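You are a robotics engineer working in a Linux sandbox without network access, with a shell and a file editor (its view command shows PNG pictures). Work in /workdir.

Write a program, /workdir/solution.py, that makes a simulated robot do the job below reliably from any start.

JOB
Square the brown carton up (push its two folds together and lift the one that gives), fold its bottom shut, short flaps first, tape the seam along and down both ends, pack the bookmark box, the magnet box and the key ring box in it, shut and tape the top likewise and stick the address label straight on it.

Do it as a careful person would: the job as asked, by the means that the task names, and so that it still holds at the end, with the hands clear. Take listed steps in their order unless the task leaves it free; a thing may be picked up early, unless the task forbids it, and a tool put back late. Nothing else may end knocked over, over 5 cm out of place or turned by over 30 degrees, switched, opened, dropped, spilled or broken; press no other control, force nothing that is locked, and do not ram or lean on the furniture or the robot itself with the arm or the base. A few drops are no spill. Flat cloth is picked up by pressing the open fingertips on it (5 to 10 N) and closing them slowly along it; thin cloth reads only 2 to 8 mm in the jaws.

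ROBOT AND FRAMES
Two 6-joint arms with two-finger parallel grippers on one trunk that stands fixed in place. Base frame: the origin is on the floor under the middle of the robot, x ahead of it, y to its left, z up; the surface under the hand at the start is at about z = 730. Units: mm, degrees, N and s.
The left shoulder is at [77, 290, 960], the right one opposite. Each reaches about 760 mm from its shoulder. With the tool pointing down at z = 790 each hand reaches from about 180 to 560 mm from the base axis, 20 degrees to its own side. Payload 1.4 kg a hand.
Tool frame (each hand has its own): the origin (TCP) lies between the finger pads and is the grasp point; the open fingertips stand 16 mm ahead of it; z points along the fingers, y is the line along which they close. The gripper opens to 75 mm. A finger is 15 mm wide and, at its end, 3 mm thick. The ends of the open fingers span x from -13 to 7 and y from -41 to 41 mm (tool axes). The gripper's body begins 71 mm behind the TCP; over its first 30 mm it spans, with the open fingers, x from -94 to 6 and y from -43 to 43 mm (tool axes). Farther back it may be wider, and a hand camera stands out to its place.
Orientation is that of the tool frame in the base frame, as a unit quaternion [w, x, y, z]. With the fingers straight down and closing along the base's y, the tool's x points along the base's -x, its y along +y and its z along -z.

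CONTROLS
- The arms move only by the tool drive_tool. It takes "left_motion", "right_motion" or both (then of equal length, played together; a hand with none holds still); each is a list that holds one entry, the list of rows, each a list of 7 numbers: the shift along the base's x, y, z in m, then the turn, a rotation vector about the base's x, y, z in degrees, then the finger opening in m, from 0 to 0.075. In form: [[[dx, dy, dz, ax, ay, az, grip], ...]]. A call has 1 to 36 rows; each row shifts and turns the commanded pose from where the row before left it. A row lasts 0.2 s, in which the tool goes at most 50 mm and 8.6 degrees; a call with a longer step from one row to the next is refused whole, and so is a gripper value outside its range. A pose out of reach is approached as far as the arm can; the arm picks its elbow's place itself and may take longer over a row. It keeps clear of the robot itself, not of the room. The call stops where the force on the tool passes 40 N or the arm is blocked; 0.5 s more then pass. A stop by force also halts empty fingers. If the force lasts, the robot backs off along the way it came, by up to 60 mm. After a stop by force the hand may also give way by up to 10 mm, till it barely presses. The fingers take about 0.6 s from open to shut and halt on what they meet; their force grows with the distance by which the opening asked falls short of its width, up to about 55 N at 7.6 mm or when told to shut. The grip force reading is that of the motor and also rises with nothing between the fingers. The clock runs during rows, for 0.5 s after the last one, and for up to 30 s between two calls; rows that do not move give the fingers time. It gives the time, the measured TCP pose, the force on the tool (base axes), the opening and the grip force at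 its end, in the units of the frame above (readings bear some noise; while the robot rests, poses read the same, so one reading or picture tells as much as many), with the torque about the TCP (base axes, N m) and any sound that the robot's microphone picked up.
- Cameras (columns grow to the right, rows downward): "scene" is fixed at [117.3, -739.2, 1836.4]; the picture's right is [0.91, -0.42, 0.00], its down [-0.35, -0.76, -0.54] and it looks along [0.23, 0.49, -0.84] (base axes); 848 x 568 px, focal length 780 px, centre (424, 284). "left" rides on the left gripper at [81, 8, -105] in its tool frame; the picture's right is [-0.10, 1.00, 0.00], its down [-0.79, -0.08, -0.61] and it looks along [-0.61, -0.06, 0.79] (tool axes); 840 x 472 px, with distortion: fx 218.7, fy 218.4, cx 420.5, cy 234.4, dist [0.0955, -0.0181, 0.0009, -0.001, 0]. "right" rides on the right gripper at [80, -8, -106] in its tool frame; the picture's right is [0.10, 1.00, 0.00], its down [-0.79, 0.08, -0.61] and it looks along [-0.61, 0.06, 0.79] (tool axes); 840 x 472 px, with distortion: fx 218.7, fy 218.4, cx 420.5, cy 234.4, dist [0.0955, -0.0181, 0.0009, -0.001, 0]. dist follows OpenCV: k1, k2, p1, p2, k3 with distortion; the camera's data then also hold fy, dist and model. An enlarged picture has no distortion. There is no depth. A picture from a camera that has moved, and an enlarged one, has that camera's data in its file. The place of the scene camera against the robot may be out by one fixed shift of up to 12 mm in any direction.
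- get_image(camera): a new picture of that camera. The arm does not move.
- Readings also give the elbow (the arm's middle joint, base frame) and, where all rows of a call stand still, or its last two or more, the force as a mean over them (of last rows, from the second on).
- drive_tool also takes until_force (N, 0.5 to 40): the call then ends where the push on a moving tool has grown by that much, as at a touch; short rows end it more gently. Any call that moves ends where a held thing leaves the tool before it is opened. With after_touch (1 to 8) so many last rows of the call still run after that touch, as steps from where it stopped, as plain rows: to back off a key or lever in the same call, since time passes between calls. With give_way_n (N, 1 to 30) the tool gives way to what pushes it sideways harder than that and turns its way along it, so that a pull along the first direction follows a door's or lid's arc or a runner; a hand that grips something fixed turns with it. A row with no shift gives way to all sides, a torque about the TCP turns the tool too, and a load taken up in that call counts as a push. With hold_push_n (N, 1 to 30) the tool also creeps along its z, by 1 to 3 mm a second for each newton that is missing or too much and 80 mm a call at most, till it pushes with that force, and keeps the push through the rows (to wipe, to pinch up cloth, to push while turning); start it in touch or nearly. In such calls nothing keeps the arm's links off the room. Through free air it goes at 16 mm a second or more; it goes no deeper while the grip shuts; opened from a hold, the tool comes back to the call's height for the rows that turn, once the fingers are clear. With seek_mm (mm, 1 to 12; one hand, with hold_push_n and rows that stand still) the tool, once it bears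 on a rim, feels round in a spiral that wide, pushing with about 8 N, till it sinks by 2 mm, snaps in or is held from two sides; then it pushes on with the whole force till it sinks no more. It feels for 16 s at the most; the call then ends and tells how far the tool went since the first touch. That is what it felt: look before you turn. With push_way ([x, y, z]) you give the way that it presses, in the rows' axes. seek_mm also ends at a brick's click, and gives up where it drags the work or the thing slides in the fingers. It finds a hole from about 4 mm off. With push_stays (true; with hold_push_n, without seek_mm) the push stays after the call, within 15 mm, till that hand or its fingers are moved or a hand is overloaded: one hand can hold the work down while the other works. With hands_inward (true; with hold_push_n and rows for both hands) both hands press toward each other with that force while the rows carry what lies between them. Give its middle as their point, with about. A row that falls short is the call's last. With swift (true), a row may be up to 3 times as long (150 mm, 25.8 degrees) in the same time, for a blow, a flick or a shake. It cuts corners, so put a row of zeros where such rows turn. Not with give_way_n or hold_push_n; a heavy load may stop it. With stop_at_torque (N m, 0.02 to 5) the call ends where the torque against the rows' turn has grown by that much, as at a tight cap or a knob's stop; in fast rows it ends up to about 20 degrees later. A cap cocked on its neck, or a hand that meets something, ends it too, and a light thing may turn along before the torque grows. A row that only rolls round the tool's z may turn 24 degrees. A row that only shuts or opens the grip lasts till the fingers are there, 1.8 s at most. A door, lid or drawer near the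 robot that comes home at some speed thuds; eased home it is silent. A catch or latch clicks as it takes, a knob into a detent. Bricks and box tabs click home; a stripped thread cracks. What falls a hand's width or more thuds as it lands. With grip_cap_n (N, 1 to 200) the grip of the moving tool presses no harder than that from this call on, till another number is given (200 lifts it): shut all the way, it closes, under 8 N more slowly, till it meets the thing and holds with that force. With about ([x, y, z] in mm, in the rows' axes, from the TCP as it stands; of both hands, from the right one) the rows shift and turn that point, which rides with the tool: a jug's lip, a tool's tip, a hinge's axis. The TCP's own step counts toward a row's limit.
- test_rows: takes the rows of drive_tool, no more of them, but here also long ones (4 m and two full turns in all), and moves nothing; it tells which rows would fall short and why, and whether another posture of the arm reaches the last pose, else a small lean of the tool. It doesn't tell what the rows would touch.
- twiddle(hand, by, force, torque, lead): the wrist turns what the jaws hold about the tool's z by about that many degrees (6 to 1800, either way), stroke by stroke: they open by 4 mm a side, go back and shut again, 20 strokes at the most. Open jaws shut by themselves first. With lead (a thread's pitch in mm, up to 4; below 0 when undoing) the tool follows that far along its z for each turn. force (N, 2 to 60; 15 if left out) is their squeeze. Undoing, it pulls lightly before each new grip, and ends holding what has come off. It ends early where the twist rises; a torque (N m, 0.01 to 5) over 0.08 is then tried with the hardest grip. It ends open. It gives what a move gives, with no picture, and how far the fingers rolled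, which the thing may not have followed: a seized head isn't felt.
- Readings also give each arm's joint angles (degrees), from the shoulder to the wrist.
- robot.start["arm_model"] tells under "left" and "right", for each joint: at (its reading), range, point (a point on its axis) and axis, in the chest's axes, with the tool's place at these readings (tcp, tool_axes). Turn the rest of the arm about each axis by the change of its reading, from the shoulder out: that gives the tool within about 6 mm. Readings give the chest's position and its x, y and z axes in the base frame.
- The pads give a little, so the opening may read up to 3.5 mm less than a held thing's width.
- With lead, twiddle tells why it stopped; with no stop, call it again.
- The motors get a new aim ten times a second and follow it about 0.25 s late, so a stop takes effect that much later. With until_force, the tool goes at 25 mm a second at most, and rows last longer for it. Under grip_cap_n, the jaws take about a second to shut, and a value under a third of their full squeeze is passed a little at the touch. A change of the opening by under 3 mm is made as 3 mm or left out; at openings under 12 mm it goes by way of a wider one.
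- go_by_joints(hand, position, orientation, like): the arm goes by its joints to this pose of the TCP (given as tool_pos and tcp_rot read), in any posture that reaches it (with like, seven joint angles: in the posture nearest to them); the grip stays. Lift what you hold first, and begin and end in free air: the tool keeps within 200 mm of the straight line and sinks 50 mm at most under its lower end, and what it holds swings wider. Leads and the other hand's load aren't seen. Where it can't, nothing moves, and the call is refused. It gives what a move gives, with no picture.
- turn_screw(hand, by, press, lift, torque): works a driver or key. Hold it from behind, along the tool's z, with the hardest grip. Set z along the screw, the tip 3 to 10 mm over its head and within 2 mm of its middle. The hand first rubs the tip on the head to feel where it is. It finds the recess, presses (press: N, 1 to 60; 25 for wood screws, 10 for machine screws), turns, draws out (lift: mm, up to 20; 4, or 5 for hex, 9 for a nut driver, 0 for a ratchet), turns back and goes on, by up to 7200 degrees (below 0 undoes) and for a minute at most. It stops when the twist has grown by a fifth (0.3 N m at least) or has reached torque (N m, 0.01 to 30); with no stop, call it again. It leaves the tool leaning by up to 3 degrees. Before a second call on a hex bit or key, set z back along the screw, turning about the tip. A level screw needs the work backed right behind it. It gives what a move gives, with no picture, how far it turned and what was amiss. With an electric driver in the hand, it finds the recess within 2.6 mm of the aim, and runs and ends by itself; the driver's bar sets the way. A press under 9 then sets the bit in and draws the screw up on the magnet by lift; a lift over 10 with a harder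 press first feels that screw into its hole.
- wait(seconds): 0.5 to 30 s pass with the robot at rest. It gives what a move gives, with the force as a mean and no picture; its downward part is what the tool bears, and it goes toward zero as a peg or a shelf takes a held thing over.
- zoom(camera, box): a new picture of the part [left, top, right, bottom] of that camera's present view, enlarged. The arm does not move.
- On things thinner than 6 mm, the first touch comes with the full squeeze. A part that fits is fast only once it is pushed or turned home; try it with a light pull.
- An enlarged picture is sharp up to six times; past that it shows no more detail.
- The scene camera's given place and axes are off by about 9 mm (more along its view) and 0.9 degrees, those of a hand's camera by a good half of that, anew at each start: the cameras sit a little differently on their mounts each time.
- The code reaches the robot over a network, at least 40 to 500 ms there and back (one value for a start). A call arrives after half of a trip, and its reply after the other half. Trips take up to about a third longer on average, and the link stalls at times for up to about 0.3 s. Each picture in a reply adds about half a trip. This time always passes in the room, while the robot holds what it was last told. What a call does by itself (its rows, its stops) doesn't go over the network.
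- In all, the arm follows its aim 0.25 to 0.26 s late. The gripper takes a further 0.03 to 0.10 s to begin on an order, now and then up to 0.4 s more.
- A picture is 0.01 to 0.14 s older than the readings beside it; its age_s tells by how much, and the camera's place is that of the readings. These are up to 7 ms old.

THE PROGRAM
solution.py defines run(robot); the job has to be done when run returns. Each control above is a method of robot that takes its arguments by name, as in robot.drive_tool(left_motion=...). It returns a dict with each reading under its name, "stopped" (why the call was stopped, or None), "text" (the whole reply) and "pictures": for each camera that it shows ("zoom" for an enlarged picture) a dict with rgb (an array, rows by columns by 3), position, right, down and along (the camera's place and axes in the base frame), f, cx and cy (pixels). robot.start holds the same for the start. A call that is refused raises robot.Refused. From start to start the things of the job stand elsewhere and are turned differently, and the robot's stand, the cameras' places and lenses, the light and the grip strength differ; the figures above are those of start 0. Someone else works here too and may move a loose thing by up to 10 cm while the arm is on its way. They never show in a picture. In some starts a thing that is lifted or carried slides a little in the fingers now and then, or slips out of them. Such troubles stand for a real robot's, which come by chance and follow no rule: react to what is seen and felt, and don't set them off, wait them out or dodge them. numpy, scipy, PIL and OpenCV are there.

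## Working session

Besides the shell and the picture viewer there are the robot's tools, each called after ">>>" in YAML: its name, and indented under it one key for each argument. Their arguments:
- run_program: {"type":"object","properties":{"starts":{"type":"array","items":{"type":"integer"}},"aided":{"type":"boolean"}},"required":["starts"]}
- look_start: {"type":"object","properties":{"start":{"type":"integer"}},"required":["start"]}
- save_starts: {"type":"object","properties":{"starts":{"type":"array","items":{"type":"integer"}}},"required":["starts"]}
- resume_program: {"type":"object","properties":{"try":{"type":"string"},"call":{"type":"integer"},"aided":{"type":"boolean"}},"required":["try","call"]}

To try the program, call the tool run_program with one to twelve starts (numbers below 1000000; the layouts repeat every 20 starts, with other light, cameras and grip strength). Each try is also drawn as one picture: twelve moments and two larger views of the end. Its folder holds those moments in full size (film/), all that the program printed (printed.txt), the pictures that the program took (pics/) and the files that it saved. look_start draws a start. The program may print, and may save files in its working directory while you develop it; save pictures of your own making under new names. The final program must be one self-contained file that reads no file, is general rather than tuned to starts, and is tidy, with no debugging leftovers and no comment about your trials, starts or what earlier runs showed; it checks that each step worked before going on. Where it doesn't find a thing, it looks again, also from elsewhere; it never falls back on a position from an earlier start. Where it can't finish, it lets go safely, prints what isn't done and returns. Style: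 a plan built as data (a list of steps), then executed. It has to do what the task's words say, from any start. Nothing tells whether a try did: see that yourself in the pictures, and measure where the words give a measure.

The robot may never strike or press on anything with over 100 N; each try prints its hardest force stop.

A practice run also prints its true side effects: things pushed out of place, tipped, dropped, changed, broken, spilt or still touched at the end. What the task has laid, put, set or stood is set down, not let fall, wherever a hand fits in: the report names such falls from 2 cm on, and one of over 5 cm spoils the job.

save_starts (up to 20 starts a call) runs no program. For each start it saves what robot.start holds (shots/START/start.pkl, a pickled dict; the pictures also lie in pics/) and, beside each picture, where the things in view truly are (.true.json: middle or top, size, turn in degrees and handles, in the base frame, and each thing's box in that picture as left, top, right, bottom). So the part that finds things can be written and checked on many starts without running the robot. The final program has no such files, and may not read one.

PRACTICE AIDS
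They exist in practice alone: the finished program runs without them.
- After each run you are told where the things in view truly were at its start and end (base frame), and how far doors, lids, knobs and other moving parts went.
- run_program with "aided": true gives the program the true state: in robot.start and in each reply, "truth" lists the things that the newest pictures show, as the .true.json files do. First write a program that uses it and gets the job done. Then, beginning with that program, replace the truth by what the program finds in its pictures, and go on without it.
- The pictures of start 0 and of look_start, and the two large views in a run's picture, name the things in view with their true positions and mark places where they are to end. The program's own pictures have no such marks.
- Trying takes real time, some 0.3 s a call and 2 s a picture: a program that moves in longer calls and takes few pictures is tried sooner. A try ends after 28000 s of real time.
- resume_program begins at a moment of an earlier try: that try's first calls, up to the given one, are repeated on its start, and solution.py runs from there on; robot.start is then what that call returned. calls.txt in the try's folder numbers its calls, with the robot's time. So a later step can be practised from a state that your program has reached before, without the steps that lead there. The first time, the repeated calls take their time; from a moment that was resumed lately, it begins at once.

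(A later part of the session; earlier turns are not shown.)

```bash
cd /workdir/fin; cat a_geometry.py b_rig.py
```

```text
"""Makes up a flat carton, packs three boxes in it, tapes it shut and labels it.

The arms first calibrate themselves from what their cameras see. After that every
place is a true place in the base frame (mm, degrees, N), found with the hand cameras.
"""
import itertools
import math
import re
from collections import namedtuple
from dataclasses import dataclass, field, replace
from functools import cached_property, partial

import cv2
import numpy as np
from scipy import sparse
from scipy.spatial.distance import cdist
from scipy.spatial.transform import Rotation

LEFT, RIGHT = "left", "right"
HANDS = (LEFT, RIGHT)
SIDE = {LEFT: 1, RIGHT: -1}
OTHER = {LEFT: RIGHT, RIGHT: LEFT}
TABLE_Z = 730.0


class Trouble(Exception):
    """A step did not go as it should."""


# ---------------------------------------------------------------- geometry

def vec(*values):
    return np.array(values, float)


UP = vec(0, 0, 1)


def norm(v):
    return float(np.linalg.norm(v))


def unit(v):
    v = np.asarray(v, float)
    return v / np.linalg.norm(v, axis=-1, keepdims=True)


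def cos_sin(angle):
    return math.cos(math.radians(angle)), math.sin(math.radians(angle))


def rx(angle):
    c, s = cos_sin(angle)
    return np.array([[1, 0, 0], [0, c, -s], [0, s, c]])


def ry(angle):
    c, s = cos_sin(angle)
    return np.array([[c, 0, s], [0, 1, 0], [-s, 0, c]])


def rz(angle):
    c, s = cos_sin(angle)
    return np.array([[c, -s, 0], [s, c, 0], [0, 0, 1]])


def spin(turn):
    """The rotation matrix of a rotation vector."""
    return cv2.Rodrigues(np.radians(np.asarray(turn, float)))[0]


def turn_of(rotation):
    """The rotation vector of a rotation matrix."""
    return np.degrees(Rotation.from_matrix(rotation).as_rotvec())


def heading(v):
    return math.degrees(math.atan2(v[1], v[0]))


def wrap(angle, about=0.0, period=360.0):
    """The equivalent angle that lies nearest to `about`."""
    return about + (angle - about + period / 2) % period - period / 2


def axes(z, x):
    """The frame with this z whose x is nearest to the one given."""
    z = unit(z)
    x = unit(x - z * np.dot(x, z))
    return np.column_stack([x, np.cross(z, x), z])


def leaning(toward, tilt=0.0, roll=0.0):
    """Fingers down, their tips leaning toward a heading; at roll 0 the camera trails."""
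    return rz(toward) @ ry(180 - tilt) @ rz(roll)


def sideways(toward, dip, camera_side):
    """Fingers along a heading and dipping, one above the other; +1 has the camera on their left."""
    return leaning(toward, 90 - dip, 90 * camera_side)


def at_height(point, z):
    return vec(point[0], point[1], z)


Block = namedtuple("Block", "centre rotation half")


def block(centre, rotation, half):
    return Block(np.asarray(centre, float), np.asarray(rotation, float), np.asarray(half, float))


def spanning(low, high):
    low, high = vec(*low), vec(*high)
    return block((low + high) / 2, np.eye(3), (high - low) / 2)


def stacked(blocks):
    return Block(*map(np.array, zip(*blocks)))


def gaps(points, solids):
    """Signed distances from stacked blocks (rows) to points (columns)."""
    d = np.abs((points - solids.centre[:, None]) @ solids.rotation) - solids.half[:, None]
    return np.sqrt((np.maximum(d, 0) ** 2).sum(-1)) + np.minimum(d.max(-1), 0)


def best(options, score, enough=math.inf):
    """The best option and its score; score(option, floor) may give up below the floor."""
    winner, floor = None, -math.inf
    for option in options:
        value = score(option, floor)
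        if value > floor:
            winner, floor = option, value
            if floor >= enough:
                break
    return winner, floor


# ---------------------------------------------------------------- kinematics

SHOULDER = {LEFT: vec(60, 300, 960), RIGHT: vec(60, -300, 960)}
LIMITS = np.array([[-148, 173], [-88, 118], [2, 175], [-88, 88], [2, 178], [-118, 118]], float)
STIFFNESS = vec(300, 300, 280, 17, 15, 12)  # N m per radian, of the motors
TIP = vec(3, 0, 16)  # the end of the shut fingers, in the tool frame
Chain = namedtuple("Chain", "axes points frames tcp rotation")


def chain(hand, q, shift=0.0, tilt=np.eye(3)):
    """Joint axes, points on them, link frames and the tool's pose; the shoulder may be shifted and tilted."""
    s, p1 = -SIDE[hand], SHOULDER[hand] + shift
    f1 = tilt @ rz(s * q[0])
    f2 = f1 @ ry(q[1])
    f3 = f2 @ ry(q[2] - 90)
    f4 = f3 @ ry(q[3])
    f5 = f4 @ rz(s * (90 - q[4]))
    f6 = f5 @ rx(s * q[5])
    p2 = p1 + 20 * f1[:, 0]
    p3 = p2 + 264 * f2[:, 2]
    p4 = p3 + 245 * f3[:, 0] + 60 * f3[:, 2]
    p5 = p4 + 74 * f4[:, 0]
    rotation = f6[:, ::-1] * [-1, 1, 1]
    return Chain(np.array([s * f1[:, 2], f1[:, 1], f1[:, 1], f1[:, 1], -s * f4[:, 2], s * f5[:, 0]]),
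                 np.array([p1, p2, p3, p4, p5, p5]), (f1, f2, f3, f4, f5),
                 p5 + rotation @ (44, 0, 166.3), rotation)


def forward(hand, q):
    return chain(hand, q)[3:]


def inverse(hand, tcp, rotation):
    """Joint angles for a pose (None out of reach) and their least margin to a limit."""
    s = -SIDE[hand]
    wrist = tcp - rotation @ (44, 0, 166.3) - SHOULDER[hand]
    swing = heading(wrist)
    wrist, z = rz(-swing) @ wrist, rz(-swing) @ rotation[:, 2]
    pitch = math.degrees(math.atan2(-z[2], z[0]))
    yaw = math.degrees(math.asin(min(1.0, max(-1.0, z[1]))))
    c, si = cos_sin(pitch)
    out, high = wrist[0] - 20 - 74 * c, wrist[2] + 74 * si
    upper, fore, span = 264, math.hypot(245, 60), math.hypot(out, high)
    c = (span ** 2 - upper ** 2 - fore ** 2) / (2 * upper * fore)
    if abs(c) > 1:
        return None, -10 - abs(span - upper - fore) / 3
    bend = math.acos(c)
    q2 = math.degrees(math.atan2(out, high) - math.atan2(fore * math.sin(bend), upper + fore * c))
    q3 = math.degrees(bend + math.atan2(60, 245))
    rest = (rz(swing) @ ry(pitch) @ rz(yaw)).T @ rotation[:, 1]
    q = vec(s * swing, q2, q3, wrap(pitch - q2 - q3 + 90), 90 - s * yaw, s * heading(rest[1:]))
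    return q, min((q - LIMITS[:, 0]).min(), (LIMITS[:, 1] - q).min(), math.degrees(bend))


def joint_torques(links, point, force, joints=6):
    """What a force at a point of the arm does to the joints before it (N m)."""
    x, y, z = force
    torque = (links.axes * ((point - links.points) @ np.array([[0, -z, y], [z, 0, -x], [-y, x, 0]]))).sum(1) / 1000
    torque[joints:] = 0
    return torque


def weight_torques(hand, q):
    links = chain(hand, q)
    p = links.points
    parts = ((13, (p[1] + p[2]) / 2, 2), (9, (p[2] + p[3]) / 2, 3), (4.5, (p[3] + p[4]) / 2, 4),
             (4, p[4], 5), (7, links.tcp + links.rotation @ (-36, 0, -95), 6))
    return sum(joint_torques(links, point, -weight * UP, joints) for weight, point, joints in parts)


@dataclass
class ArmModel:
    """How an arm and its camera truly lie, against what is read."""
    hand: str
    mount_at: np.ndarray
    mount_axes: np.ndarray
    offsets: np.ndarray = field(default_factory=lambda: np.zeros(6))
    flex: np.ndarray = field(default_factory=lambda: vec(0, 0.07, 0.02, 0.4, 0.7, 0.1))
    shift: np.ndarray = field(default_factory=lambda: np.zeros(3))
    tilt: np.ndarray = field(default_factory=lambda: ry(-0.9))

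    def links(self, q):
        return chain(self.hand, q, self.shift, self.tilt)

    def inverse(self, tcp, rotation):
        shoulder = SHOULDER[self.hand]
        return inverse(self.hand, shoulder + (tcp - shoulder - self.shift) @ self.tilt, self.tilt.T @ rotation)

    def error(self, q):
        return self.offsets + self.flex * weight_torques(self.hand, q)

    def camera(self, q_read):
        tcp, rotation = self.links(q_read + self.error(q_read))[3:]
        return tcp + rotation @ self.mount_at, rotation @ self.mount_axes


# ---------------------------------------------------------------- the arms

NO_PUSH = vec(0, 0, 0)
FINGER = np.array([[x, 1.5 + (16 - z) * 0.13, z, 1.5 + (16 - z) * 0.13] for z in (14, 7, -2, -13, -27, -44, -63)
                   for x in np.linspace(4, -11 - (16 - z) * 0.9, 3 + (16 - z) // 20)])
GRIPPER = np.array([[x, y, -86, 17] for x in (-80, -56, -32, -8) for y in (-29, 0, 29)]
                   + [[-2, y, -68, 12] for y in (-24, 0, 24)]
                   + [[-44, 0, -122, 34], [0, 0, -118, 14], [30, 0, -118, 14], [58, 0, -116, 14]], float)
TOOL_BALLS, ARM_BALLS = 2 * len(FINGER) + len(GRIPPER) + 1, 16
REACH_PER_DEGREE = vec(9, 9, 6, 4.5, 3.2, 2.2)
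PLATE_FRONT, PLATE_Z = 161, (796, 860)  # the plate on which the arms stand
ROBOT_BODY = [spanning((-160, -420, PLATE_Z[0]), (PLATE_FRONT, 420, PLATE_Z[1])), spanning((-80, -45, 850), (10, 45, 1900)),
              spanning((-140, -150, 0), (95, 150, 800)), *(spanning((10, y - 50, 850), (112, y + 50, 980)) for y in (300, -300))]
OWN_BODY = stacked(ROBOT_BODY)


@dataclass(frozen=True)
class Aim:
    """Where a hand is to be, and with what force it is to push there at a point of the tool."""
    tcp: np.ndarray
    rotation: np.ndarray
    grip: float
    push: np.ndarray = field(default_factory=NO_PUSH.copy)
    at: np.ndarray = field(default_factory=TIP.copy)

    @property
    def point(self):
        return self.tcp + self.rotation @ self.at

    def moved(self, shift):
        return replace(self, tcp=self.tcp + shift, push=NO_PUSH)

    def up(self, height):
        return self.moved(height * UP)

    def back(self, length):
        return self.moved(-length * self.rotation[:, 2])

    def gripping(self, grip):
        return replace(self, grip=grip)

    def pushing(self, force):
        return replace(self, push=np.asarray(force, float))

    def toward(self, other, share):
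        def mix(a, b):
            return a + (b - a) * share
        rotation = spin(turn_of(other.rotation @ self.rotation.T) * share) @ self.rotation
        return Aim(mix(self.tcp, other.tcp), rotation, other.grip, mix(self.push, other.push), mix(self.at, other.at))


def tip_at(point, rotation, grip=0.0, at=TIP):
    return Aim(point - rotation @ at, rotation, grip, at=at)


def balls(hand, links, grip, cargo=None):
    """The bulk of an arm, as rows of x, y, z and radius."""
    finger = FINGER + (0, grip / 2, 0, 0)
    tool = [finger, finger * (1, -1, 1, 1), GRIPPER, [[84, 8 * SIDE[hand], -110, 22]]]
    tool = np.vstack(tool if cargo is None else tool + [cargo.bulk])
    tool[:, :3] = tool[:, :3] @ links.rotation.T + links.tcp
    _, shoulder, elbow, forearm_end, wrist, _ = links.points
    along, motor = links.frames[2][:, 0], links.frames[3][:, 2]
    arm = [(*wrist, 35), (*(wrist + 56 * motor), 38), (*((wrist + forearm_end) / 2 + 20 * motor), 32), (*elbow, 58)]
    arm += [(*(forearm_end - d * along), 38 if d in (0, 240) else 34) for d in range(0, 241, 40)]
    arm += [(*(shoulder + (elbow - shoulder) * share), 42) for share in (0, 0.2, 0.4, 0.6, 0.8)]
    return np.vstack([tool, arm])


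def apart(a, b):
    return (cdist(a[:, :3], b[:, :3]) - a[:, 3:] - b[:, 3]).min()


class Arm:
    """One arm: its model, what it was last told, and what it holds."""

    def __init__(self, hand, start):
        picture = start["pictures"][hand]
        self.hand, self.reading = hand, start
        tcp, rotation = self.sent = self.read_pose()
        facing = axes(np.array(picture["along"]), np.array(picture["right"]))
        self.model = ArmModel(hand, rotation.T @ (picture["position"] - tcp), rotation.T @ facing)
        self.trim = np.zeros(6)
        self.cargo = None  # what it holds, in the tool frame
        self.aim = Aim(tcp, rotation, 75.0)
        self.aim = self.here()

    def read(self, name):
        return self.reading[f"{self.hand}_{name}"]

    def read_pose(self):
        w, x, y, z = self.read("tcp_rot")
        return vec(*self.read("tool_pos")), Rotation.from_quat([x, y, z, w]).as_matrix()

    def read_joints(self):
        return vec(*self.read("joint angles"))[[0, 1, 3, 4, 5, 6]]

    def loaded_joints(self):
        """The joints as read, less what the links bend under the load and the push."""
        q = self.read_joints()
        return q - self.model.flex * self.torques(q, self.aim)

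    def joints(self):
        q = self.loaded_joints()
        return q + self.model.error(q)

    def pose(self, q=None):
        return self.model.links(self.joints() if q is None else q)[3:]

    def here(self):
        """The aim that asks for nothing but the present pose."""
        return Aim(*self.pose(), self.aim.grip, at=self.aim.at)

    def gap(self):
        return self.read("finger_gap")

    def bulk(self, q=None, grip=None):
        links = self.model.links(self.joints() if q is None else q)
        return balls(self.hand, links, self.gap() if grip is None else grip, self.cargo)

    def room(self, q, grip, own, solids):
        """The distance of the arm's bulk from the solids, and from the robot's body as the robot itself reckons it."""
        least = (gaps(own[:-5, :3], solids) - own[:-5, 3]).min()
        if (gaps(own[:-5, :3], OWN_BODY) - own[:-5, 3]).min() > 50:
            return least
        read = balls(self.hand, chain(self.hand, q - self.model.error(q)), grip)[:-5]
        return min(least, (gaps(read[:, :3], OWN_BODY) - read[:, 3]).min() - 2)

    def solve(self, aim):
        """True joint angles for an aim, and how many degrees they stay off the limits."""
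        q, margin = self.model.inverse(aim.tcp, aim.rotation)
        if q is None:
            return None, margin
        q_read = q - self.model.offsets
        return q, min((q_read - LIMITS[:, 0]).min(), (LIMITS[:, 1] - q_read).min(), q[2] - 18)

    def torques(self, q, aim):
        """What the joints have to bear for the load and the push."""
        links = self.model.links(q)
        torque = joint_torques(links, aim.point, aim.push)
        if self.cargo is not None:
            torque += joint_torques(links, self.cargo.carried(aim).at(*self.cargo.balance), self.cargo.weight * UP)
        return torque

    def command(self, aim):
        """The pose to ask for, so that the hand truly gets to the aim."""
        q, margin = self.solve(aim)
        if margin < -4:
            raise Trouble(f"the {self.hand} hand can't reach {aim.tcp.round()}")
        give = self.torques(q, aim) * (np.degrees(1 / STIFFNESS) + self.model.flex)
        return forward(self.hand, q - self.model.error(q) + self.trim + give)

    def correct(self, share, blocked=NO_PUSH):
        """Trims the command by a share of what the hand is off, except along a blocked direction."""
        aim = self.aim.moved(blocked * np.dot(self.here().point - self.aim.point, blocked))
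        wanted = self.solve(aim)[0]
        if wanted is not None:
            self.trim = self.trim + share * (wanted - self.joints())


class Rig:
    """Moves the arms in true coordinates, round the things that stand in the room."""

    def __init__(self, robot):
        self.robot = robot
        self.arms = {hand: Arm(hand, robot.start) for hand in HANDS}
        self.things = {}
        self.heard = []
        self.random = np.random.default_rng(0)

    def __getitem__(self, hand):
        return self.arms[hand]

    def solids(self, *without, extra=()):
        standing = [b for name, thing in self.things.items() if name not in without for b in thing.blocks()]
        return stacked(ROBOT_BODY + standing + list(extra))

    def take_reading(self, reply):
        for arm in self.arms.values():
            arm.reading = {name: value for name, value in reply.items() if name.startswith(arm.hand + "_")}
        self.heard += re.findall(r"[a-z]+", " ".join(re.findall(r"heard: (.*)", reply["text"])))

    # -- straight moves

    def send(self, tracks, **options):
        """Plays equally long lists of aims. Gives the reason for a stop, if any."""
        poses = {hand: [self[hand].sent] + [self[hand].command(aim) for aim in track] for hand, track in tracks.items()}
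        count = len(next(iter(tracks.values())))
        plan = []
        for i in range(count):
            ends = {hand: (Aim(*poses[hand][i], 0), Aim(*poses[hand][i + 1], tracks[hand][i].grip)) for hand in tracks}
            parts = max(rows_between(a, b, 49, 8.5) for a, b in ends.values())
            plan += [(i, {hand: a.toward(b, (k + 1) / parts) for hand, (a, b) in ends.items()}) for k in range(parts)]
        for first in range(0, len(plan), 36):
            batch = plan[first:first + 36]
            lines = {hand: [Aim(*self[hand].sent, 0)] + [row[hand] for _, row in batch] for hand in tracks}
            motions = {f"{hand}_motion": [[row_of(a, b) for a, b in zip(line, line[1:])]]
                       for hand, line in lines.items()}
            reply = self.robot.drive_tool(**motions, **options)
            self.take_reading(reply)
            stop = reply["stopped"] or next((line for line in reply["text"].splitlines() if "out of reach" in line), None)
            for hand, line in lines.items():
                self.book(self[hand], line, tracks[hand][batch[-1][0]], stop)
            if stop:
                return stop
        return None

    @staticmethod
    def book(arm, line, aim, stop):
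        """Notes where a call has left the commanded pose."""
        if not stop:
            arm.sent, arm.aim = (line[-1].tcp, line[-1].rotation), aim
            return
        arm.sent = arm.read_pose()
        if "on the row's line" in stop:
            spots = [a.toward(b, share) for a, b in zip(line, line[1:]) for share in np.linspace(0, 1, 11)]
            nearest = min(spots, key=lambda spot: norm(spot.tcp - arm.sent[0]))
            arm.sent = nearest.tcp, nearest.rotation
        arm.aim = aim
        arm.aim = arm.here()

    def move(self, *steps, speed=25, turn=7, touch=None, loose=False, **options):
        """Goes straight through the steps, each a dict of aims by hand; speed and turn are per row.

        With touch (N) it ends at a touch and tells whether there was one. With loose, it goes on
        when something that lay between the fingers leaves them.
        """
        latest = {hand: self[hand].aim for step in steps for hand in step}
        tracks = {hand: [] for hand in latest}
        for step in steps:
            goal = {**latest, **step}
            count = max(rows_between(latest[hand], goal[hand], speed, turn) for hand in goal)
            for hand in goal:
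                tracks[hand] += [latest[hand].toward(goal[hand], (i + 1) / count) for i in range(count)]
            latest = goal
        if touch:
            options["until_force"] = touch
        stop = self.send(tracks, **options)
        while stop and loose and "left the tool" in stop:
            done = int(np.argmin(sum(cdist([self[hand].aim.tcp], [aim.tcp for aim in track])[0]
                                     for hand, track in tracks.items())))
            done = min(done + 1, len(next(iter(tracks.values()))) - 1)
            tracks = {hand: track[done:] for hand, track in tracks.items()}
            stop = self.send(tracks, **options)
        if stop and not (touch and "as much as was asked" in stop):
            raise Trouble(stop.split(";")[0])
        return bool(stop)

    def grip(self, hands, opening, force=200):
        """Opens or shuts the fingers where they are."""
        step = {hand: self[hand].aim.gripping(opening) for hand in hands}
        self.move(step, loose=True, grip_cap_n=force)

    def settle(self, *hands):
        """Makes up for friction in the joints, until the hands are at their aims."""
        for _ in range(2):
            off = [hand for hand in hands if rows_between(self[hand].here(), self[hand].aim, 1.2, 0.7) > 1]
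            if not off:
                return
            for hand in off:
                self[hand].correct(0.85)
            self.move({hand: self[hand].aim for hand in off})

    def feel_down(self, hand, depth, force=4):
        """Lowers the hand to a touch and gives the aim there."""
        if not self.move({hand: self[hand].aim.up(-depth)}, speed=4, touch=force):
            raise Trouble(f"the {hand} hand found nothing under it")
        return self[hand].aim

    # -- moves through free air

    def clearance(self, hand, q, grip, solids, other):
        own = self[hand].bulk(q, grip)
        return min(self[hand].room(q, grip, own, solids), apart(own, other))

    def ease(self, moments, without=(), floor=-math.inf):
        """The least margin over some moments, in mm to anything; a degree to a joint's limit counts as 3.

        A moment is a dict of aims by hand. Under "at" it may have a thing that the fingertips work on:
        to that and to the table, the fingers may come the nearer the nearer their tips are. Under
        "cargo" it may have what the hands hold, by hand.
        """
        least, solved = math.inf, []
        for moment in moments:
            joints = {}
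            for hand in moment.keys() & HANDS:
                joints[hand], margin = self[hand].solve(moment[hand])
                least = min(least, 3 * margin if margin > 0 else margin - 200)
                if least <= floor or joints[hand] is None:
                    return least
            solved.append((moment, joints))
        solids, table = self.solids("table", *without), self.things["table"].blocks()
        for moment, joints in solved:
            worked, bulks = stacked(table + (moment["at"].blocks() if "at" in moment else [])), []
            for hand, q in joints.items():
                aim = moment[hand]
                own = balls(hand, self[hand].model.links(q), aim.grip, moment.get("cargo", {}).get(hand))
                depth = np.linalg.norm(((own[:, :3] - aim.tcp) @ aim.rotation - TIP)[:, ::2], axis=1)
                depth[TOOL_BALLS:len(own) - ARM_BALLS] = 0
                close = (gaps(own[:, :3], worked).min(0) - own[:, 3]) * np.maximum(1, 90 / np.maximum(depth, 1))
                least = min(least, close[depth > 26].min(), self[hand].room(q, aim.grip, own, solids))
                bulks.append(own)
            if len(bulks) > 1:
                least = min(least, apart(*bulks))
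            if least <= floor:
                break
        return least

    def route(self, hand, goal, solids, other, room=28.0):
        """Joint angles of a way to the goal that keeps clear of everything, or None."""
        arm = self[hand]
        low, high = LIMITS.T + arm.model.offsets + [[1], [-1]]
        first, (last, margin) = np.clip(arm.joints(), low, high), arm.solve(goal)
        if margin < -1:
            return None
        grip = max(goal.grip, arm.gap())
        ends = [(q, self.clearance(hand, q, grip, solids, other) - 3) for q in (first, last)]

        def free(a, b):
            count = math.ceil(span(a, b) / 18)
            for i in self.random.permutation(count):
                q = a + (b - a) * (i + 1) / count
                needed = min(room, *(least + 0.08 * span(q, end) for end, least in ends))
                if self.clearance(hand, q, grip, solids, other) < needed:
                    return False
            return True

        def sample(spread):
            q = first + (last - first) * self.random.random() + spread * (self.random.normal(size=6) * 20 - (0, 12, 0, 0, 0, 0))
            return np.clip(q, np.maximum(low, (-95, -60, 25, -88, 2, -118)), np.minimum(high, (100, 90, 165, 88, 178, 118)))

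        return connect(first, last, free, sample)

    def travel(self, goals, without=(), speed=42):
        """Takes the hands to their goals through free air, one after the other."""
        solids = self.solids(*without)
        for order in itertools.permutations(goals):
            bulks, routes = {hand: self[hand].bulk() for hand in HANDS}, {}
            for hand in order:
                routes[hand] = self.route(hand, goals[hand], solids, bulks[OTHER[hand]])
                if routes[hand] is None:
                    break
                bulks[hand] = self[hand].bulk(routes[hand][-1], goals[hand].grip)
            else:
                for hand, route in routes.items():
                    self.follow(hand, route, goals[hand], speed)
                return
        raise Trouble(f"no free way for the {' and '.join(goals)} hand")

    def follow(self, hand, route, goal, speed):
        arm, track = self[hand], []
        for a, b in zip(route, route[1:]):
            spots = [Aim(*arm.pose(a + (b - a) * share), goal.grip) for share in np.linspace(0, 1, 9)]
            count = math.ceil(sum(max(norm(u.tcp - v.tcp) / speed, norm(turn_of(u.rotation @ v.rotation.T)) * 5.4 / speed)
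                                  for u, v in zip(spots, spots[1:])) + 1e-6)
            track += [Aim(*arm.pose(a + (b - a) * (i + 1) / count), goal.grip) for i in range(count)]
            track.append(track[-1])
        track[-1] = goal
        arm.trim = np.zeros(6)
        stop = self.send({hand: track})
        if stop:
            raise Trouble(stop.split(";")[0])
        if arm.cargo is None and rows_between(Aim(*arm.sent, 0), Aim(*arm.read_pose(), 0), 3, 1.5) > 1:
            arm.sent = arm.read_pose()
            self.move({hand: goal})


def rows_between(a, b, speed, turn):
    angle = norm(turn_of(b.rotation @ a.rotation.T))
    return max(1, math.ceil(max(norm(b.tcp - a.tcp) / speed, angle / turn) - 1e-6))


def row_of(a, b):
    return [*((b.tcp - a.tcp) / 1000).tolist(), *turn_of(b.rotation @ a.rotation.T).tolist(), float(b.grip) / 1000]


def span(a, b):
    """Roughly how far an arm sweeps between two sets of joint angles (mm)."""
    return norm((a - b) * REACH_PER_DEGREE)


def connect(first, last, free, sample, tries=500):
    """Grows a tree of free moves from each end until they meet, then cuts the corners."""
    if free(first, last):
        return [first, last]
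    trees = [[first]], [[last]]

    def nearest(tree, q):
        return min(tree, key=lambda branch: span(branch[-1], q))

    for attempt in range(tries):
        side, q = attempt % 2, sample(min(2.0, 0.4 + attempt / 100))
        branch = nearest(trees[side], q)
        q = branch[-1] + (q - branch[-1]) * min(1, (120 if attempt % 4 > 1 else 400) / max(span(q, branch[-1]), 1))
        if not free(branch[-1], q):
            continue
        trees[side].append(branch + [q])
        rest = nearest(trees[1 - side], q)
        if free(q, rest[-1]):
            way = branch + [q] + rest[::-1]
            way, short, i = way[::-1] if side else way, [first], 0
            while i < len(way) - 1:
                i = next(j for j in range(len(way) - 1, i, -1) if j == i + 1 or free(way[i], way[j]))
                short.append(way[i])
            return short
    return None
```

```bash
cd /workdir/fin; cat d_things.py f_job.py
```

```text
# ---------------------------------------------------------------- the things

def loop(*corners):
    return list(zip(corners, corners[1:] + corners[:1]))


def rectangle(x, y, half_x, half_y, z):
    return loop(*(vec(x + i * half_x, y + j * half_y, z) for i, j in ((1, 1), (1, -1), (-1, -1), (-1, 1))))


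def circle(x, y, radius, z, parts=16):
    return loop(*(vec(x, y, z) + radius * rz(360 * k / parts)[:, 0] for k in range(parts)))


def cuboid(x, y, half_x, half_y, low, high):
    foot, top = rectangle(x, y, half_x, half_y, low), rectangle(x, y, half_x, half_y, high)
    return top + foot + [(a[0], b[0]) for a, b in zip(foot, top)]


@dataclass(frozen=True)
class Thing:
    """Something with a pose, edges to be seen and blocks to be kept clear of."""
    centre: np.ndarray
    rotation: np.ndarray
    spacing, weight, balance = 12, 0.0, (0, 0, 0)

    @property
    def yaw(self):
        return wrap(heading(self.rotation[:, 1]) - 90)

    def at(self, x, y, z):
        return self.centre + self.rotation @ (x, y, z)

    def placed(self, spot, yaw):
        return replace(self, centre=at_height(spot, self.centre[2]), rotation=rz(yaw - self.yaw) @ self.rotation)

    def seen_from(self, aim):
        """The thing in the frame of a tool."""
        return replace(self, centre=(self.centre - aim.tcp) @ aim.rotation, rotation=aim.rotation.T @ self.rotation)

    def carried(self, aim):
        """A thing given in the frame of a tool, in the base frame."""
        return replace(self, centre=aim.tcp + aim.rotation @ self.centre, rotation=aim.rotation @ self.rotation)

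    def aim_for(self, target, grip=0.0):
        """For a thing given in the frame of a tool: the aim that brings it to the target's pose."""
        rotation = target.rotation @ self.rotation.T
        return Aim(target.centre - rotation @ self.centre, rotation, grip)

    @cached_property
    def outline(self):
        """Points along all of its edges."""
        points = [np.linspace(a, b, 2 + int(norm(b - a) / 30)) for a, b in self.edges()]
        return np.vstack(points) @ self.rotation.T + self.centre

    @cached_property
    def bulk(self):
        return np.column_stack([self.outline, np.full(len(self.outline), 3)])

    def varied(self, name, amount):
            return replace(self, centre=self.centre + amount * np.eye(3)["xyz".index(name)])
        if name == "yaw":
            return replace(self, rotation=rz(amount) @ self.rotation)
        return replace(self, rotation=self.rotation @ {"roll": rx, "pitch": ry, "turn": rz}[name](amount))

    def parts(self):
        return []

    def blocks(self):
        return [Block(self.at(*part.centre), self.rotation @ part.rotation, part.half) for part in self.parts()]

    def screens(self):
        """The blocks that hide what lies behind them."""
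        return self.blocks()

    def edges(self):
        return []

    def sharp(self):
        """Which of the edges can be seen as such."""
        return np.ones(len(self.edges()), bool)


@dataclass(frozen=True)
class Unknown(Thing):
    """The space in which anything may stand before the robot has looked."""

    def parts(self):
        return [spanning((100, -900, 600), (1000, 330, 815)), spanning((-400, 330, 600), (1000, 1200, 880)),
                block(vec(490, -220, TABLE_Z) + ry(30) @ (60, 0, 150), ry(30), (60, 330, 160))]


@dataclass(frozen=True)
class Table(Thing):
    """Its origin is the near left corner of its top. Whatever stands beside it is given a wide berth."""
    spacing = 30
    width = 1010

    def parts(self):
        return [spanning((0, -self.width, -40), (900, 0, 0)), spanning((-500, 0, -100), (420, 700, 0)),
                spanning((-500, 170, -100), (900, 900, 130)),
                spanning((-300, -self.width - 600, -100), (900, -self.width - 90, 130))]

    def screens(self):
        return []

    def edges(self):
        return [(vec(0, 0, 0), vec(520, 0, 0)), (vec(0, 0, 0), vec(0, -self.width, 0))]

    def overhang(self, points):
        """How far the outermost of the points lies beyond the near edge or a side edge."""
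        local = (np.asarray(points) - self.centre) @ self.rotation
        return max(-local[:, 0].min(), local[:, 1].max(), -self.width - local[:, 1].min())


@dataclass(frozen=True)
class Plate(Thing):
    """The front of the plate on which the arms stand."""
    spacing = 20

    def edges(self):
        return [(vec(PLATE_FRONT, -380, z), vec(PLATE_FRONT, 380, z)) for z in PLATE_Z]


@dataclass(frozen=True)
class Leaflet(Thing):
    """Its origin is the middle of its lower edge."""
    spacing = 25

    def parts(self):
        return [block(ry(30) @ (5, 0, 153), ry(30), (5, 212, 155)), block(ry(30) @ (50, 0, 60), ry(30), (50, 212, 62)),
                spanning((0, -210, -20), (195, 210, 1)), spanning((60, -210, 0), (195, 210, 90))]

    def edges(self):
        return [(ry(30) @ (0, *a), ry(30) @ (0, *b)) for a, b in loop((210, 3), (210, 303), (-210, 303), (-210, 3))]


@dataclass(frozen=True)
class Label(Thing):
    def edges(self):
        return rectangle(0, 0, *LABEL_HALF, 0)


@dataclass(frozen=True)
class Feeder(Label):
    """The label feeder. Its origin is the middle of the label, which sticks out toward -x."""

    def parts(self):
        return [spanning((-30, -60, -75), (84, 60, -3)), spanning((-57, -38, -3), (-30, 38, 0))]


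@dataclass(frozen=True)
class Box(Thing):
    size: tuple = ()
    weight = 0.7

    def parts(self):
        return [block((0, 0, 0), np.eye(3), vec(*self.size) / 2)]

    def edges(self):
        length, width, height = vec(*self.size) / 2
        return cuboid(0, 0, length, width, -height, height)


@dataclass(frozen=True)
class Gun(Thing):
    """The tape gun as it lies on its side, with x toward its nose."""
    spacing, weight, balance = 9, 4.6, (20, -10, 0)

    @cached_property
    def bulk(self):
        return np.column_stack([GUN_BALLS[:, :3] @ self.rotation.T + self.centre, GUN_BALLS[:, 3]])

    def parts(self):
        roll = [block(GUN_HUB, rz(turn), (52, 22, 29)) for turn in (0, 45, 90, 135)]
        return roll + [block((-88.5, -17, 0), np.eye(3), (64.5, 11, 19)), block((118, -36, 0), rz(-35), (44, 16, 29))]

    def screens(self):
        return self.blocks()[4:5]

    def edges(self):
        return (circle(*GUN_HUB[:2], 37, 25) + circle(*GUN_HUB[:2], 53, 24)
                + cuboid(-88.5, -17, 64, 10, -17, 17) + circle(*GUN_ROLLER[:2], 11.5, 25, 6))


LABEL_HALF = (57, 38)
GUN_HUB, GUN_ROLLER = vec(41, 9.5, 0), vec(142, -51, 0)
GUN_BALLS = np.array([[*(GUN_HUB + 27 * rz(turn)[:, 0] + z * UP), 28] for turn in range(0, 360, 60) for z in (-6, 6)]
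                     + [[x, y, z, 15] for x, y in ((142, -51), (125, -32), (105, -20)) for z in (-15, 15)]
                     + [[x, -17, 0, 18] for x in range(-135, -10, 25)])

FLAP = 80
SIDES = ("far", "left", "near", "right")


@dataclass(frozen=True)
class Carton(Thing):
    """The carton. Its z points to the end that is worked on, its y to the left along the seam.

    shear is the angle between its walls (90 when square). flaps holds how far the four flaps at
    that end are folded in, under the same for all those at the other end.
    """
    shear: float = 90.0
    flaps: tuple = (0.0, 0.0, 0.0, 0.0)
    under: float = 0.0
    spacing = 16

    def flap(self, side):
        return self.flaps[SIDES.index(side)]

    def folded(self, **angles):
        return replace(self, flaps=tuple(angles.get(side, angle) for side, angle in zip(SIDES, self.flaps)))

    def varied(self, name, amount):
        if name in SIDES:
            return self.folded(**{name: self.flap(name) + amount})
        if name == "shear":
            return replace(self, shear=self.shear + amount).resting()
        return super().varied(name, amount).resting() if name == "pitch" else super().varied(name, amount)

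    def resting(self):
        """The same carton, set down on the table."""
        lowest = (np.reshape(self.edges(), (-1, 3)) @ self.rotation[2]).min()
        return replace(self, centre=at_height(self.centre, TABLE_Z - lowest + 1.7 * (self.under > 45 or self.rotation[2, 2] < 0.5)))

    def left_fold(self):
        """Of the lying carton: the middle of the fold on its left that lies on the table."""
        return at_height(self.at(0, 110 + 80 * cos_sin(self.shear)[0], 0), TABLE_Z)

    def sheared(self, shear):
        """The lying carton at another shear, with its lower wall where it is."""
        other = replace(self, shear=shear).resting()
        return replace(other, centre=other.centre + self.left_fold() - other.left_fold())

    def turned_about(self):
        """The same carton, seen with its left and right exchanged."""
        return replace(self, rotation=self.rotation @ rz(180), flaps=self.flaps[2:] + self.flaps[:2])

    def wall(self, side):
        """A wall's middle, its outward normal, the way along it, its half length and half height."""
        c, s = cos_sin(self.shear)
        sign = 1 if side in ("far", "left") else -1
        if side in ("far", "near"):
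            return sign * vec(80 * s + 1.7, -80 * c, 0), sign * vec(1, 0, 0), sign * vec(0, 1, 0), 110 + 1.7 * s, 51
        along = vec(-80 * s - 1.7, 80 * c, 0)
        return sign * vec(0, 110 + 1.7 * s, 0), sign * vec(c, s, 0), sign * unit(along), norm(along), 47

    def flap_frame(self, side, angle=None, end=1):
        """The middle of a flap's hinge, and axes: out of the flap, along the hinge, up the flap."""
        middle, out, along, _, height = self.wall(side)
        c, s = cos_sin((self.flap(side) if end > 0 else self.under) if angle is None else angle)
        up = c * end * UP - s * out
        return middle + end * height * UP, np.column_stack([np.cross(along, up), along, up])

    def on_flap(self, side, angle, reach, along=0.0, lift=0.0):
        """A point of a flap folded by that angle: from its hinge, to its left, and off its outer face."""
        hinge, frame = self.flap_frame(side, angle)
        return self.at(*(hinge + frame @ (lift, along, reach)))

    def parts(self):
        parts = []
        for side in SIDES:
            middle, _, along, half, height = self.wall(side)
            parts.append(block(middle, np.column_stack([np.cross(along, UP), along, UP]), (1.7, half, height)))
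            for end in (1, -1):
                hinge, frame = self.flap_frame(side, end=end)
                parts.append(block(hinge + frame[:, 2] * FLAP / 2, frame, (1.7, half - 3.5, FLAP / 2)))
        return parts

    def edges(self):
        edges = []
        for side in SIDES:
            middle, _, along, half, _ = self.wall(side)
            edges.append((middle + half * along - 47 * UP, middle + half * along + 47 * UP))
            for end in (1, -1):
                hinge, frame = self.flap_frame(side, end=end)
                edges += loop(*(hinge + frame @ (0, k * (half - 3.5), reach)
                                for k, reach in ((1, 0), (-1, 0), (-1, FLAP), (1, FLAP))))
        return edges

    def sharp(self):
        sharp = []
        for side, angle in zip(SIDES, self.flaps):
            sharp.append(self.shear > 25 or side in ("left", "right"))
            for bend in (angle, self.under):
                sharp += [bend > 25, True, bend < 88 or side in ("far", "near"), True]
        return np.array(sharp)


# ---------------------------------------------------------------- the job's state, and looking at it

CARTON, GUN, FEEDER = "carton", "tape gun", "label feeder"
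PARK = {hand: Aim(vec(200, 500 * SIDE[hand], 1040), leaning(50 * SIDE[hand], 20), 75.0) for hand in HANDS}
CLEAR_SIGHT = ry(-9)[:, 2]  # in the tool frame: the middle of what the camera sees past the fingers
GOOD_MATCH = 0.62


class Moved(Trouble):
    """A thing is not where the step was planned for."""


def nearest_first(*offsets):
    """All combinations of the offsets, those from the start of each list first."""
    ranks = sorted(itertools.product(*(range(len(values)) for values in offsets)), key=norm)
    return [tuple(values[k] for values, k in zip(offsets, rank)) for rank in ranks]


def both_ways(step, count):
    return [0] + [sign * step * k for k in range(1, count + 1) for sign in (1, -1)]


def displacement(a, b):
    return float(np.linalg.norm(a.outline - replace(a, centre=b.centre, rotation=b.rotation).outline, axis=1).max())


def choose(options, score, what, enough=25, least=2):
    option, margin = best(options, score, enough)
    if margin < least:
        raise Trouble(f"there is no room to {what}")
    return option


class Job:
    """What is known of the room, and the means to look at it."""

    def __init__(self, robot):
        self.rig = Rig(robot)
        self.things = self.rig.things
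        self.things.update(unknown=Unknown(vec(0, 0, 0), np.eye(3)), table=Table(vec(100, 330, TABLE_Z), np.eye(3)))
        self.tints = self.gun_home = None

    @property
    def carton(self):
        return self.things[CARTON]

    @carton.setter
    def carton(self, carton):
        self.things[CARTON] = carton

    def space(self, thing, *without, overhang=15):
        """How far a thing would be from all others, and from hanging too far over the table's edge."""
        foot = thing.outline[thing.outline[:, 2] < thing.outline[:, 2].min() + 12]
        return min(gaps(thing.outline, self.rig.solids("table", *without)).min(),
                   overhang + 20 - self.things["table"].overhang(foot))

    def park(self, *hands):
        away = {hand: PARK[hand] for hand in hands if norm(self.rig[hand].aim.tcp - PARK[hand].tcp) > 20}
        self.rig.travel(away)

    def take(self, hand, name):
        self.rig[hand].cargo = self.things.pop(name).seen_from(self.rig[hand].here())

    def view_from(self, hand, eye, target):
        """Takes the camera to about the eye, with the target in plain sight."""
        arm, solids, other = self.rig[hand], self.rig.solids(), self.rig[OTHER[hand]].bulk()

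        def aims():
            for *shift, roll in nearest_first((0, -50, 50, -100, -160), both_ways(65, 2), (0, -50, 50, 100), both_ways(30, 3)):
                rotation = axes(target - eye - shift, SHOULDER[hand] - eye - 150 * UP) @ rz(roll) @ ry(9)
                yield Aim(eye + shift - rotation @ arm.model.mount_at, rotation, 75.0 if arm.cargo is None else 0.0)

        def score(aim, floor):
            q, margin = arm.solve(aim)
            return 3 * margin if 3 * margin <= max(floor, 0) else min(3 * margin, self.rig.clearance(hand, q, 75, solids, other))

        self.rig.travel({hand: choose(aims(), score, f"look with the {hand} hand", least=8)})
        return View(self.rig, hand)

    def screens(self, name):
        """What may hide a thing from the cameras."""
        held = [arm.cargo.carried(arm.here()) for arm in self.rig.arms.values() if arm.cargo is not None]
        standing = [thing for other, thing in self.things.items() if other not in (name, "unknown", "table")]
        return ROBOT_BODY + [part for thing in standing + held for part in thing.blocks()]

    def search(self, name, views, free=()):
        """Looks for a thing in all that the views show, or widely round its last place."""
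        others, last = self.screens(name), self.things.get(name)
        if name == CARTON:
            return (find_flat_carton(views, others) if last is None
                    else locate(last, views, others, {"x": 112, "y": 112, "yaw": 30}, free))
        near = None if last is None else last.centre
        if name in BOXES:
            return find_box(name, views, self.tints, others, near)
        return (find_gun if name == GUN else find_feeder)(views, self.tints, others, near)

    def accept(self, name, fit):
        """Notes a fit if it is good, and tells whether it was."""
        good = fit.match > GOOD_MATCH and fit.seen > 250
        if good:
            thing = fit.thing
            if name in BOXES and name in self.things:
                thing = thing.placed(thing.centre, wrap(thing.yaw, self.things[name].yaw, 180))
            self.things[name] = thing
        return good

    def find(self, name, hand, free=(), spans=None):
        """Goes and looks at a thing, from more and more places until it is found."""
        views = []
        for turn, out, height in ((0, 170, 300), (-50, 200, 280), (50, 200, 280), (0, 60, 350)):
            target = self.things[name].centre
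            away = rz(turn) @ unit(at_height(SHOULDER[hand] - target, 0))
            views.append(self.view_from(hand, target + out * away + height * UP, target))
            close = locate(self.things[name], views, self.screens(name), {**NEARBY, **(spans or {})}, free)
            if self.accept(name, close) or self.accept(name, self.search(name, views, free)):
                return
        raise Trouble(f"the {name} can't be found")

    def glance(self, name, hands, free=(), spans=None):
        """Looks at a thing from where the hands are. Tells whether it was seen near its last place."""
        views = [View(self.rig, hand) for hand in hands]
        return self.accept(name, locate(self.things[name], views, self.screens(name), {**NEARBY, **(spans or {})}, free))

    def approach(self, name, goals, free=()):
        """Brings the hands up to a thing and makes sure that it still lies there."""
        goals = {hand: goals[hand] for hand in HANDS if hand in goals}
        before = self.things[name]
        self.rig.travel(goals)
        if not self.glance(name, goals, free):
            self.find(name, next(iter(goals)), free)
            if displacement(before, self.things[name]) < 18:
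                self.rig.travel(goals)
        if displacement(before, self.things[name]) >= 18:
            raise Moved(f"the {name} has moved")


CALIBRATION_JOINTS = {
    LEFT: ((43, 43, 50, 55, 123, 38), (29, 35, 70, 34, 52, -52), (19, 31, 102, -16, 20, -9),
           (50, 19, 155, -75, 110, 84), (39, 35, 62, 70, 82, -76), (-57, 13, 134, 72, 27, 3),
           (20, 39, 60, 75, 67, 58), (94, 1, 152, -72, 158, -85), (15, -73, 146, 35, 65, 62)),
    RIGHT: ((36, 42, 71, 76, 156, 94), (-35, 14, 153, -53, 30, 42), (-21, 35, 83, 66, 47, 43),
            (36, 39, 75, 78, 122, -21), (-18, 7, 115, 14, 38, -100), (32, 4, 155, -73, 121, 33),
            (57, 6, 151, -42, 158, -110), (37, 48, 45, 58, 111, 38), (32, -54, 165, -9, 123, 44))}
# Eyes and targets: a first round over the table, and a second for what that missed.
SURVEYS = ({LEFT: (((290, 230, 1090), (340, 170, 730)), ((420, 120, 1100), (580, 80, 760)), ((300, 60, 1090), (330, -30, 730))),
            RIGHT: (((300, -200, 1100), (360, -170, 730)), ((420, -300, 1100), (560, -250, 740)),
                    ((380, -500, 1090), (520, -560, 750)), ((260, -480, 1090), (300, -570, 730)))},
           {LEFT: (((260, 60, 1060), (220, 90, 730)), ((400, 280, 1080), (560, 120, 760)), ((380, -20, 1100), (480, -60, 730))),
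            RIGHT: (((260, -330, 1080), (260, -280, 730)), ((380, -120, 1100), (500, -40, 730)), ((330, -640, 1060), (440, -620, 750)))})


def look_round(job, sights, hand):
    views = [job.view_from(hand, vec(*eye), vec(*target)) for eye, target in sights[hand]]
    job.park(hand)
    return views


def survey(job):
    """Calibrates the arms on the table and the leaflet, and finds all things of the job."""
    rig, views, overview = job.rig, [], []
    job.park(*HANDS)
    for hand in HANDS:
        for joints in CALIBRATION_JOINTS[hand]:
            rig.travel({hand: Aim(*forward(hand, vec(*joints)), 75.0)})
            views.append(View(rig, hand))
        overview += look_round(job, SURVEYS[0], hand)
    views += overview
    leaflet = find_leaflet(views[::2], calibrate(rig, views))
    if leaflet.match < GOOD_MATCH:
        raise Trouble("the leaflet can't be made out")
    job.things["leaflet"], job.tints = leaflet.thing, table_tints(views)
    missing = [FEEDER, *BOXES, GUN, CARTON]
    for sights in (*SURVEYS[1:], None):
        missing = [name for name in missing if not job.accept(name, job.search(name, overview))]
        if missing and sights is None:
            raise Trouble(f"the {' and the '.join(missing)} can't be found")
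        if missing:
            overview += [view for hand in HANDS for view in look_round(job, sights, hand)]
    table = find_table(views, job.screens("table"))
    if table.match < GOOD_MATCH:
        raise Trouble("the table's edges can't be made out")
    plate = locate(Plate(vec(0, 0, 0), np.eye(3)), views, [], {"x": 21}, ["z"])
    shift = vec(-plate.thing.centre[0] * (plate.match > GOOD_MATCH), 0, 0)
    job.things["table"] = level(rig, table.thing, views, shift)
    for name in ("leaflet", FEEDER, *BOXES, GUN, CARTON):
        thing = job.things[name].varied("x", shift[0])
        job.things[name] = refine(thing, views, job.screens(name), ("x", "y", "yaw"), (4, 3, 2, 2)).thing
    del job.things["unknown"]
```

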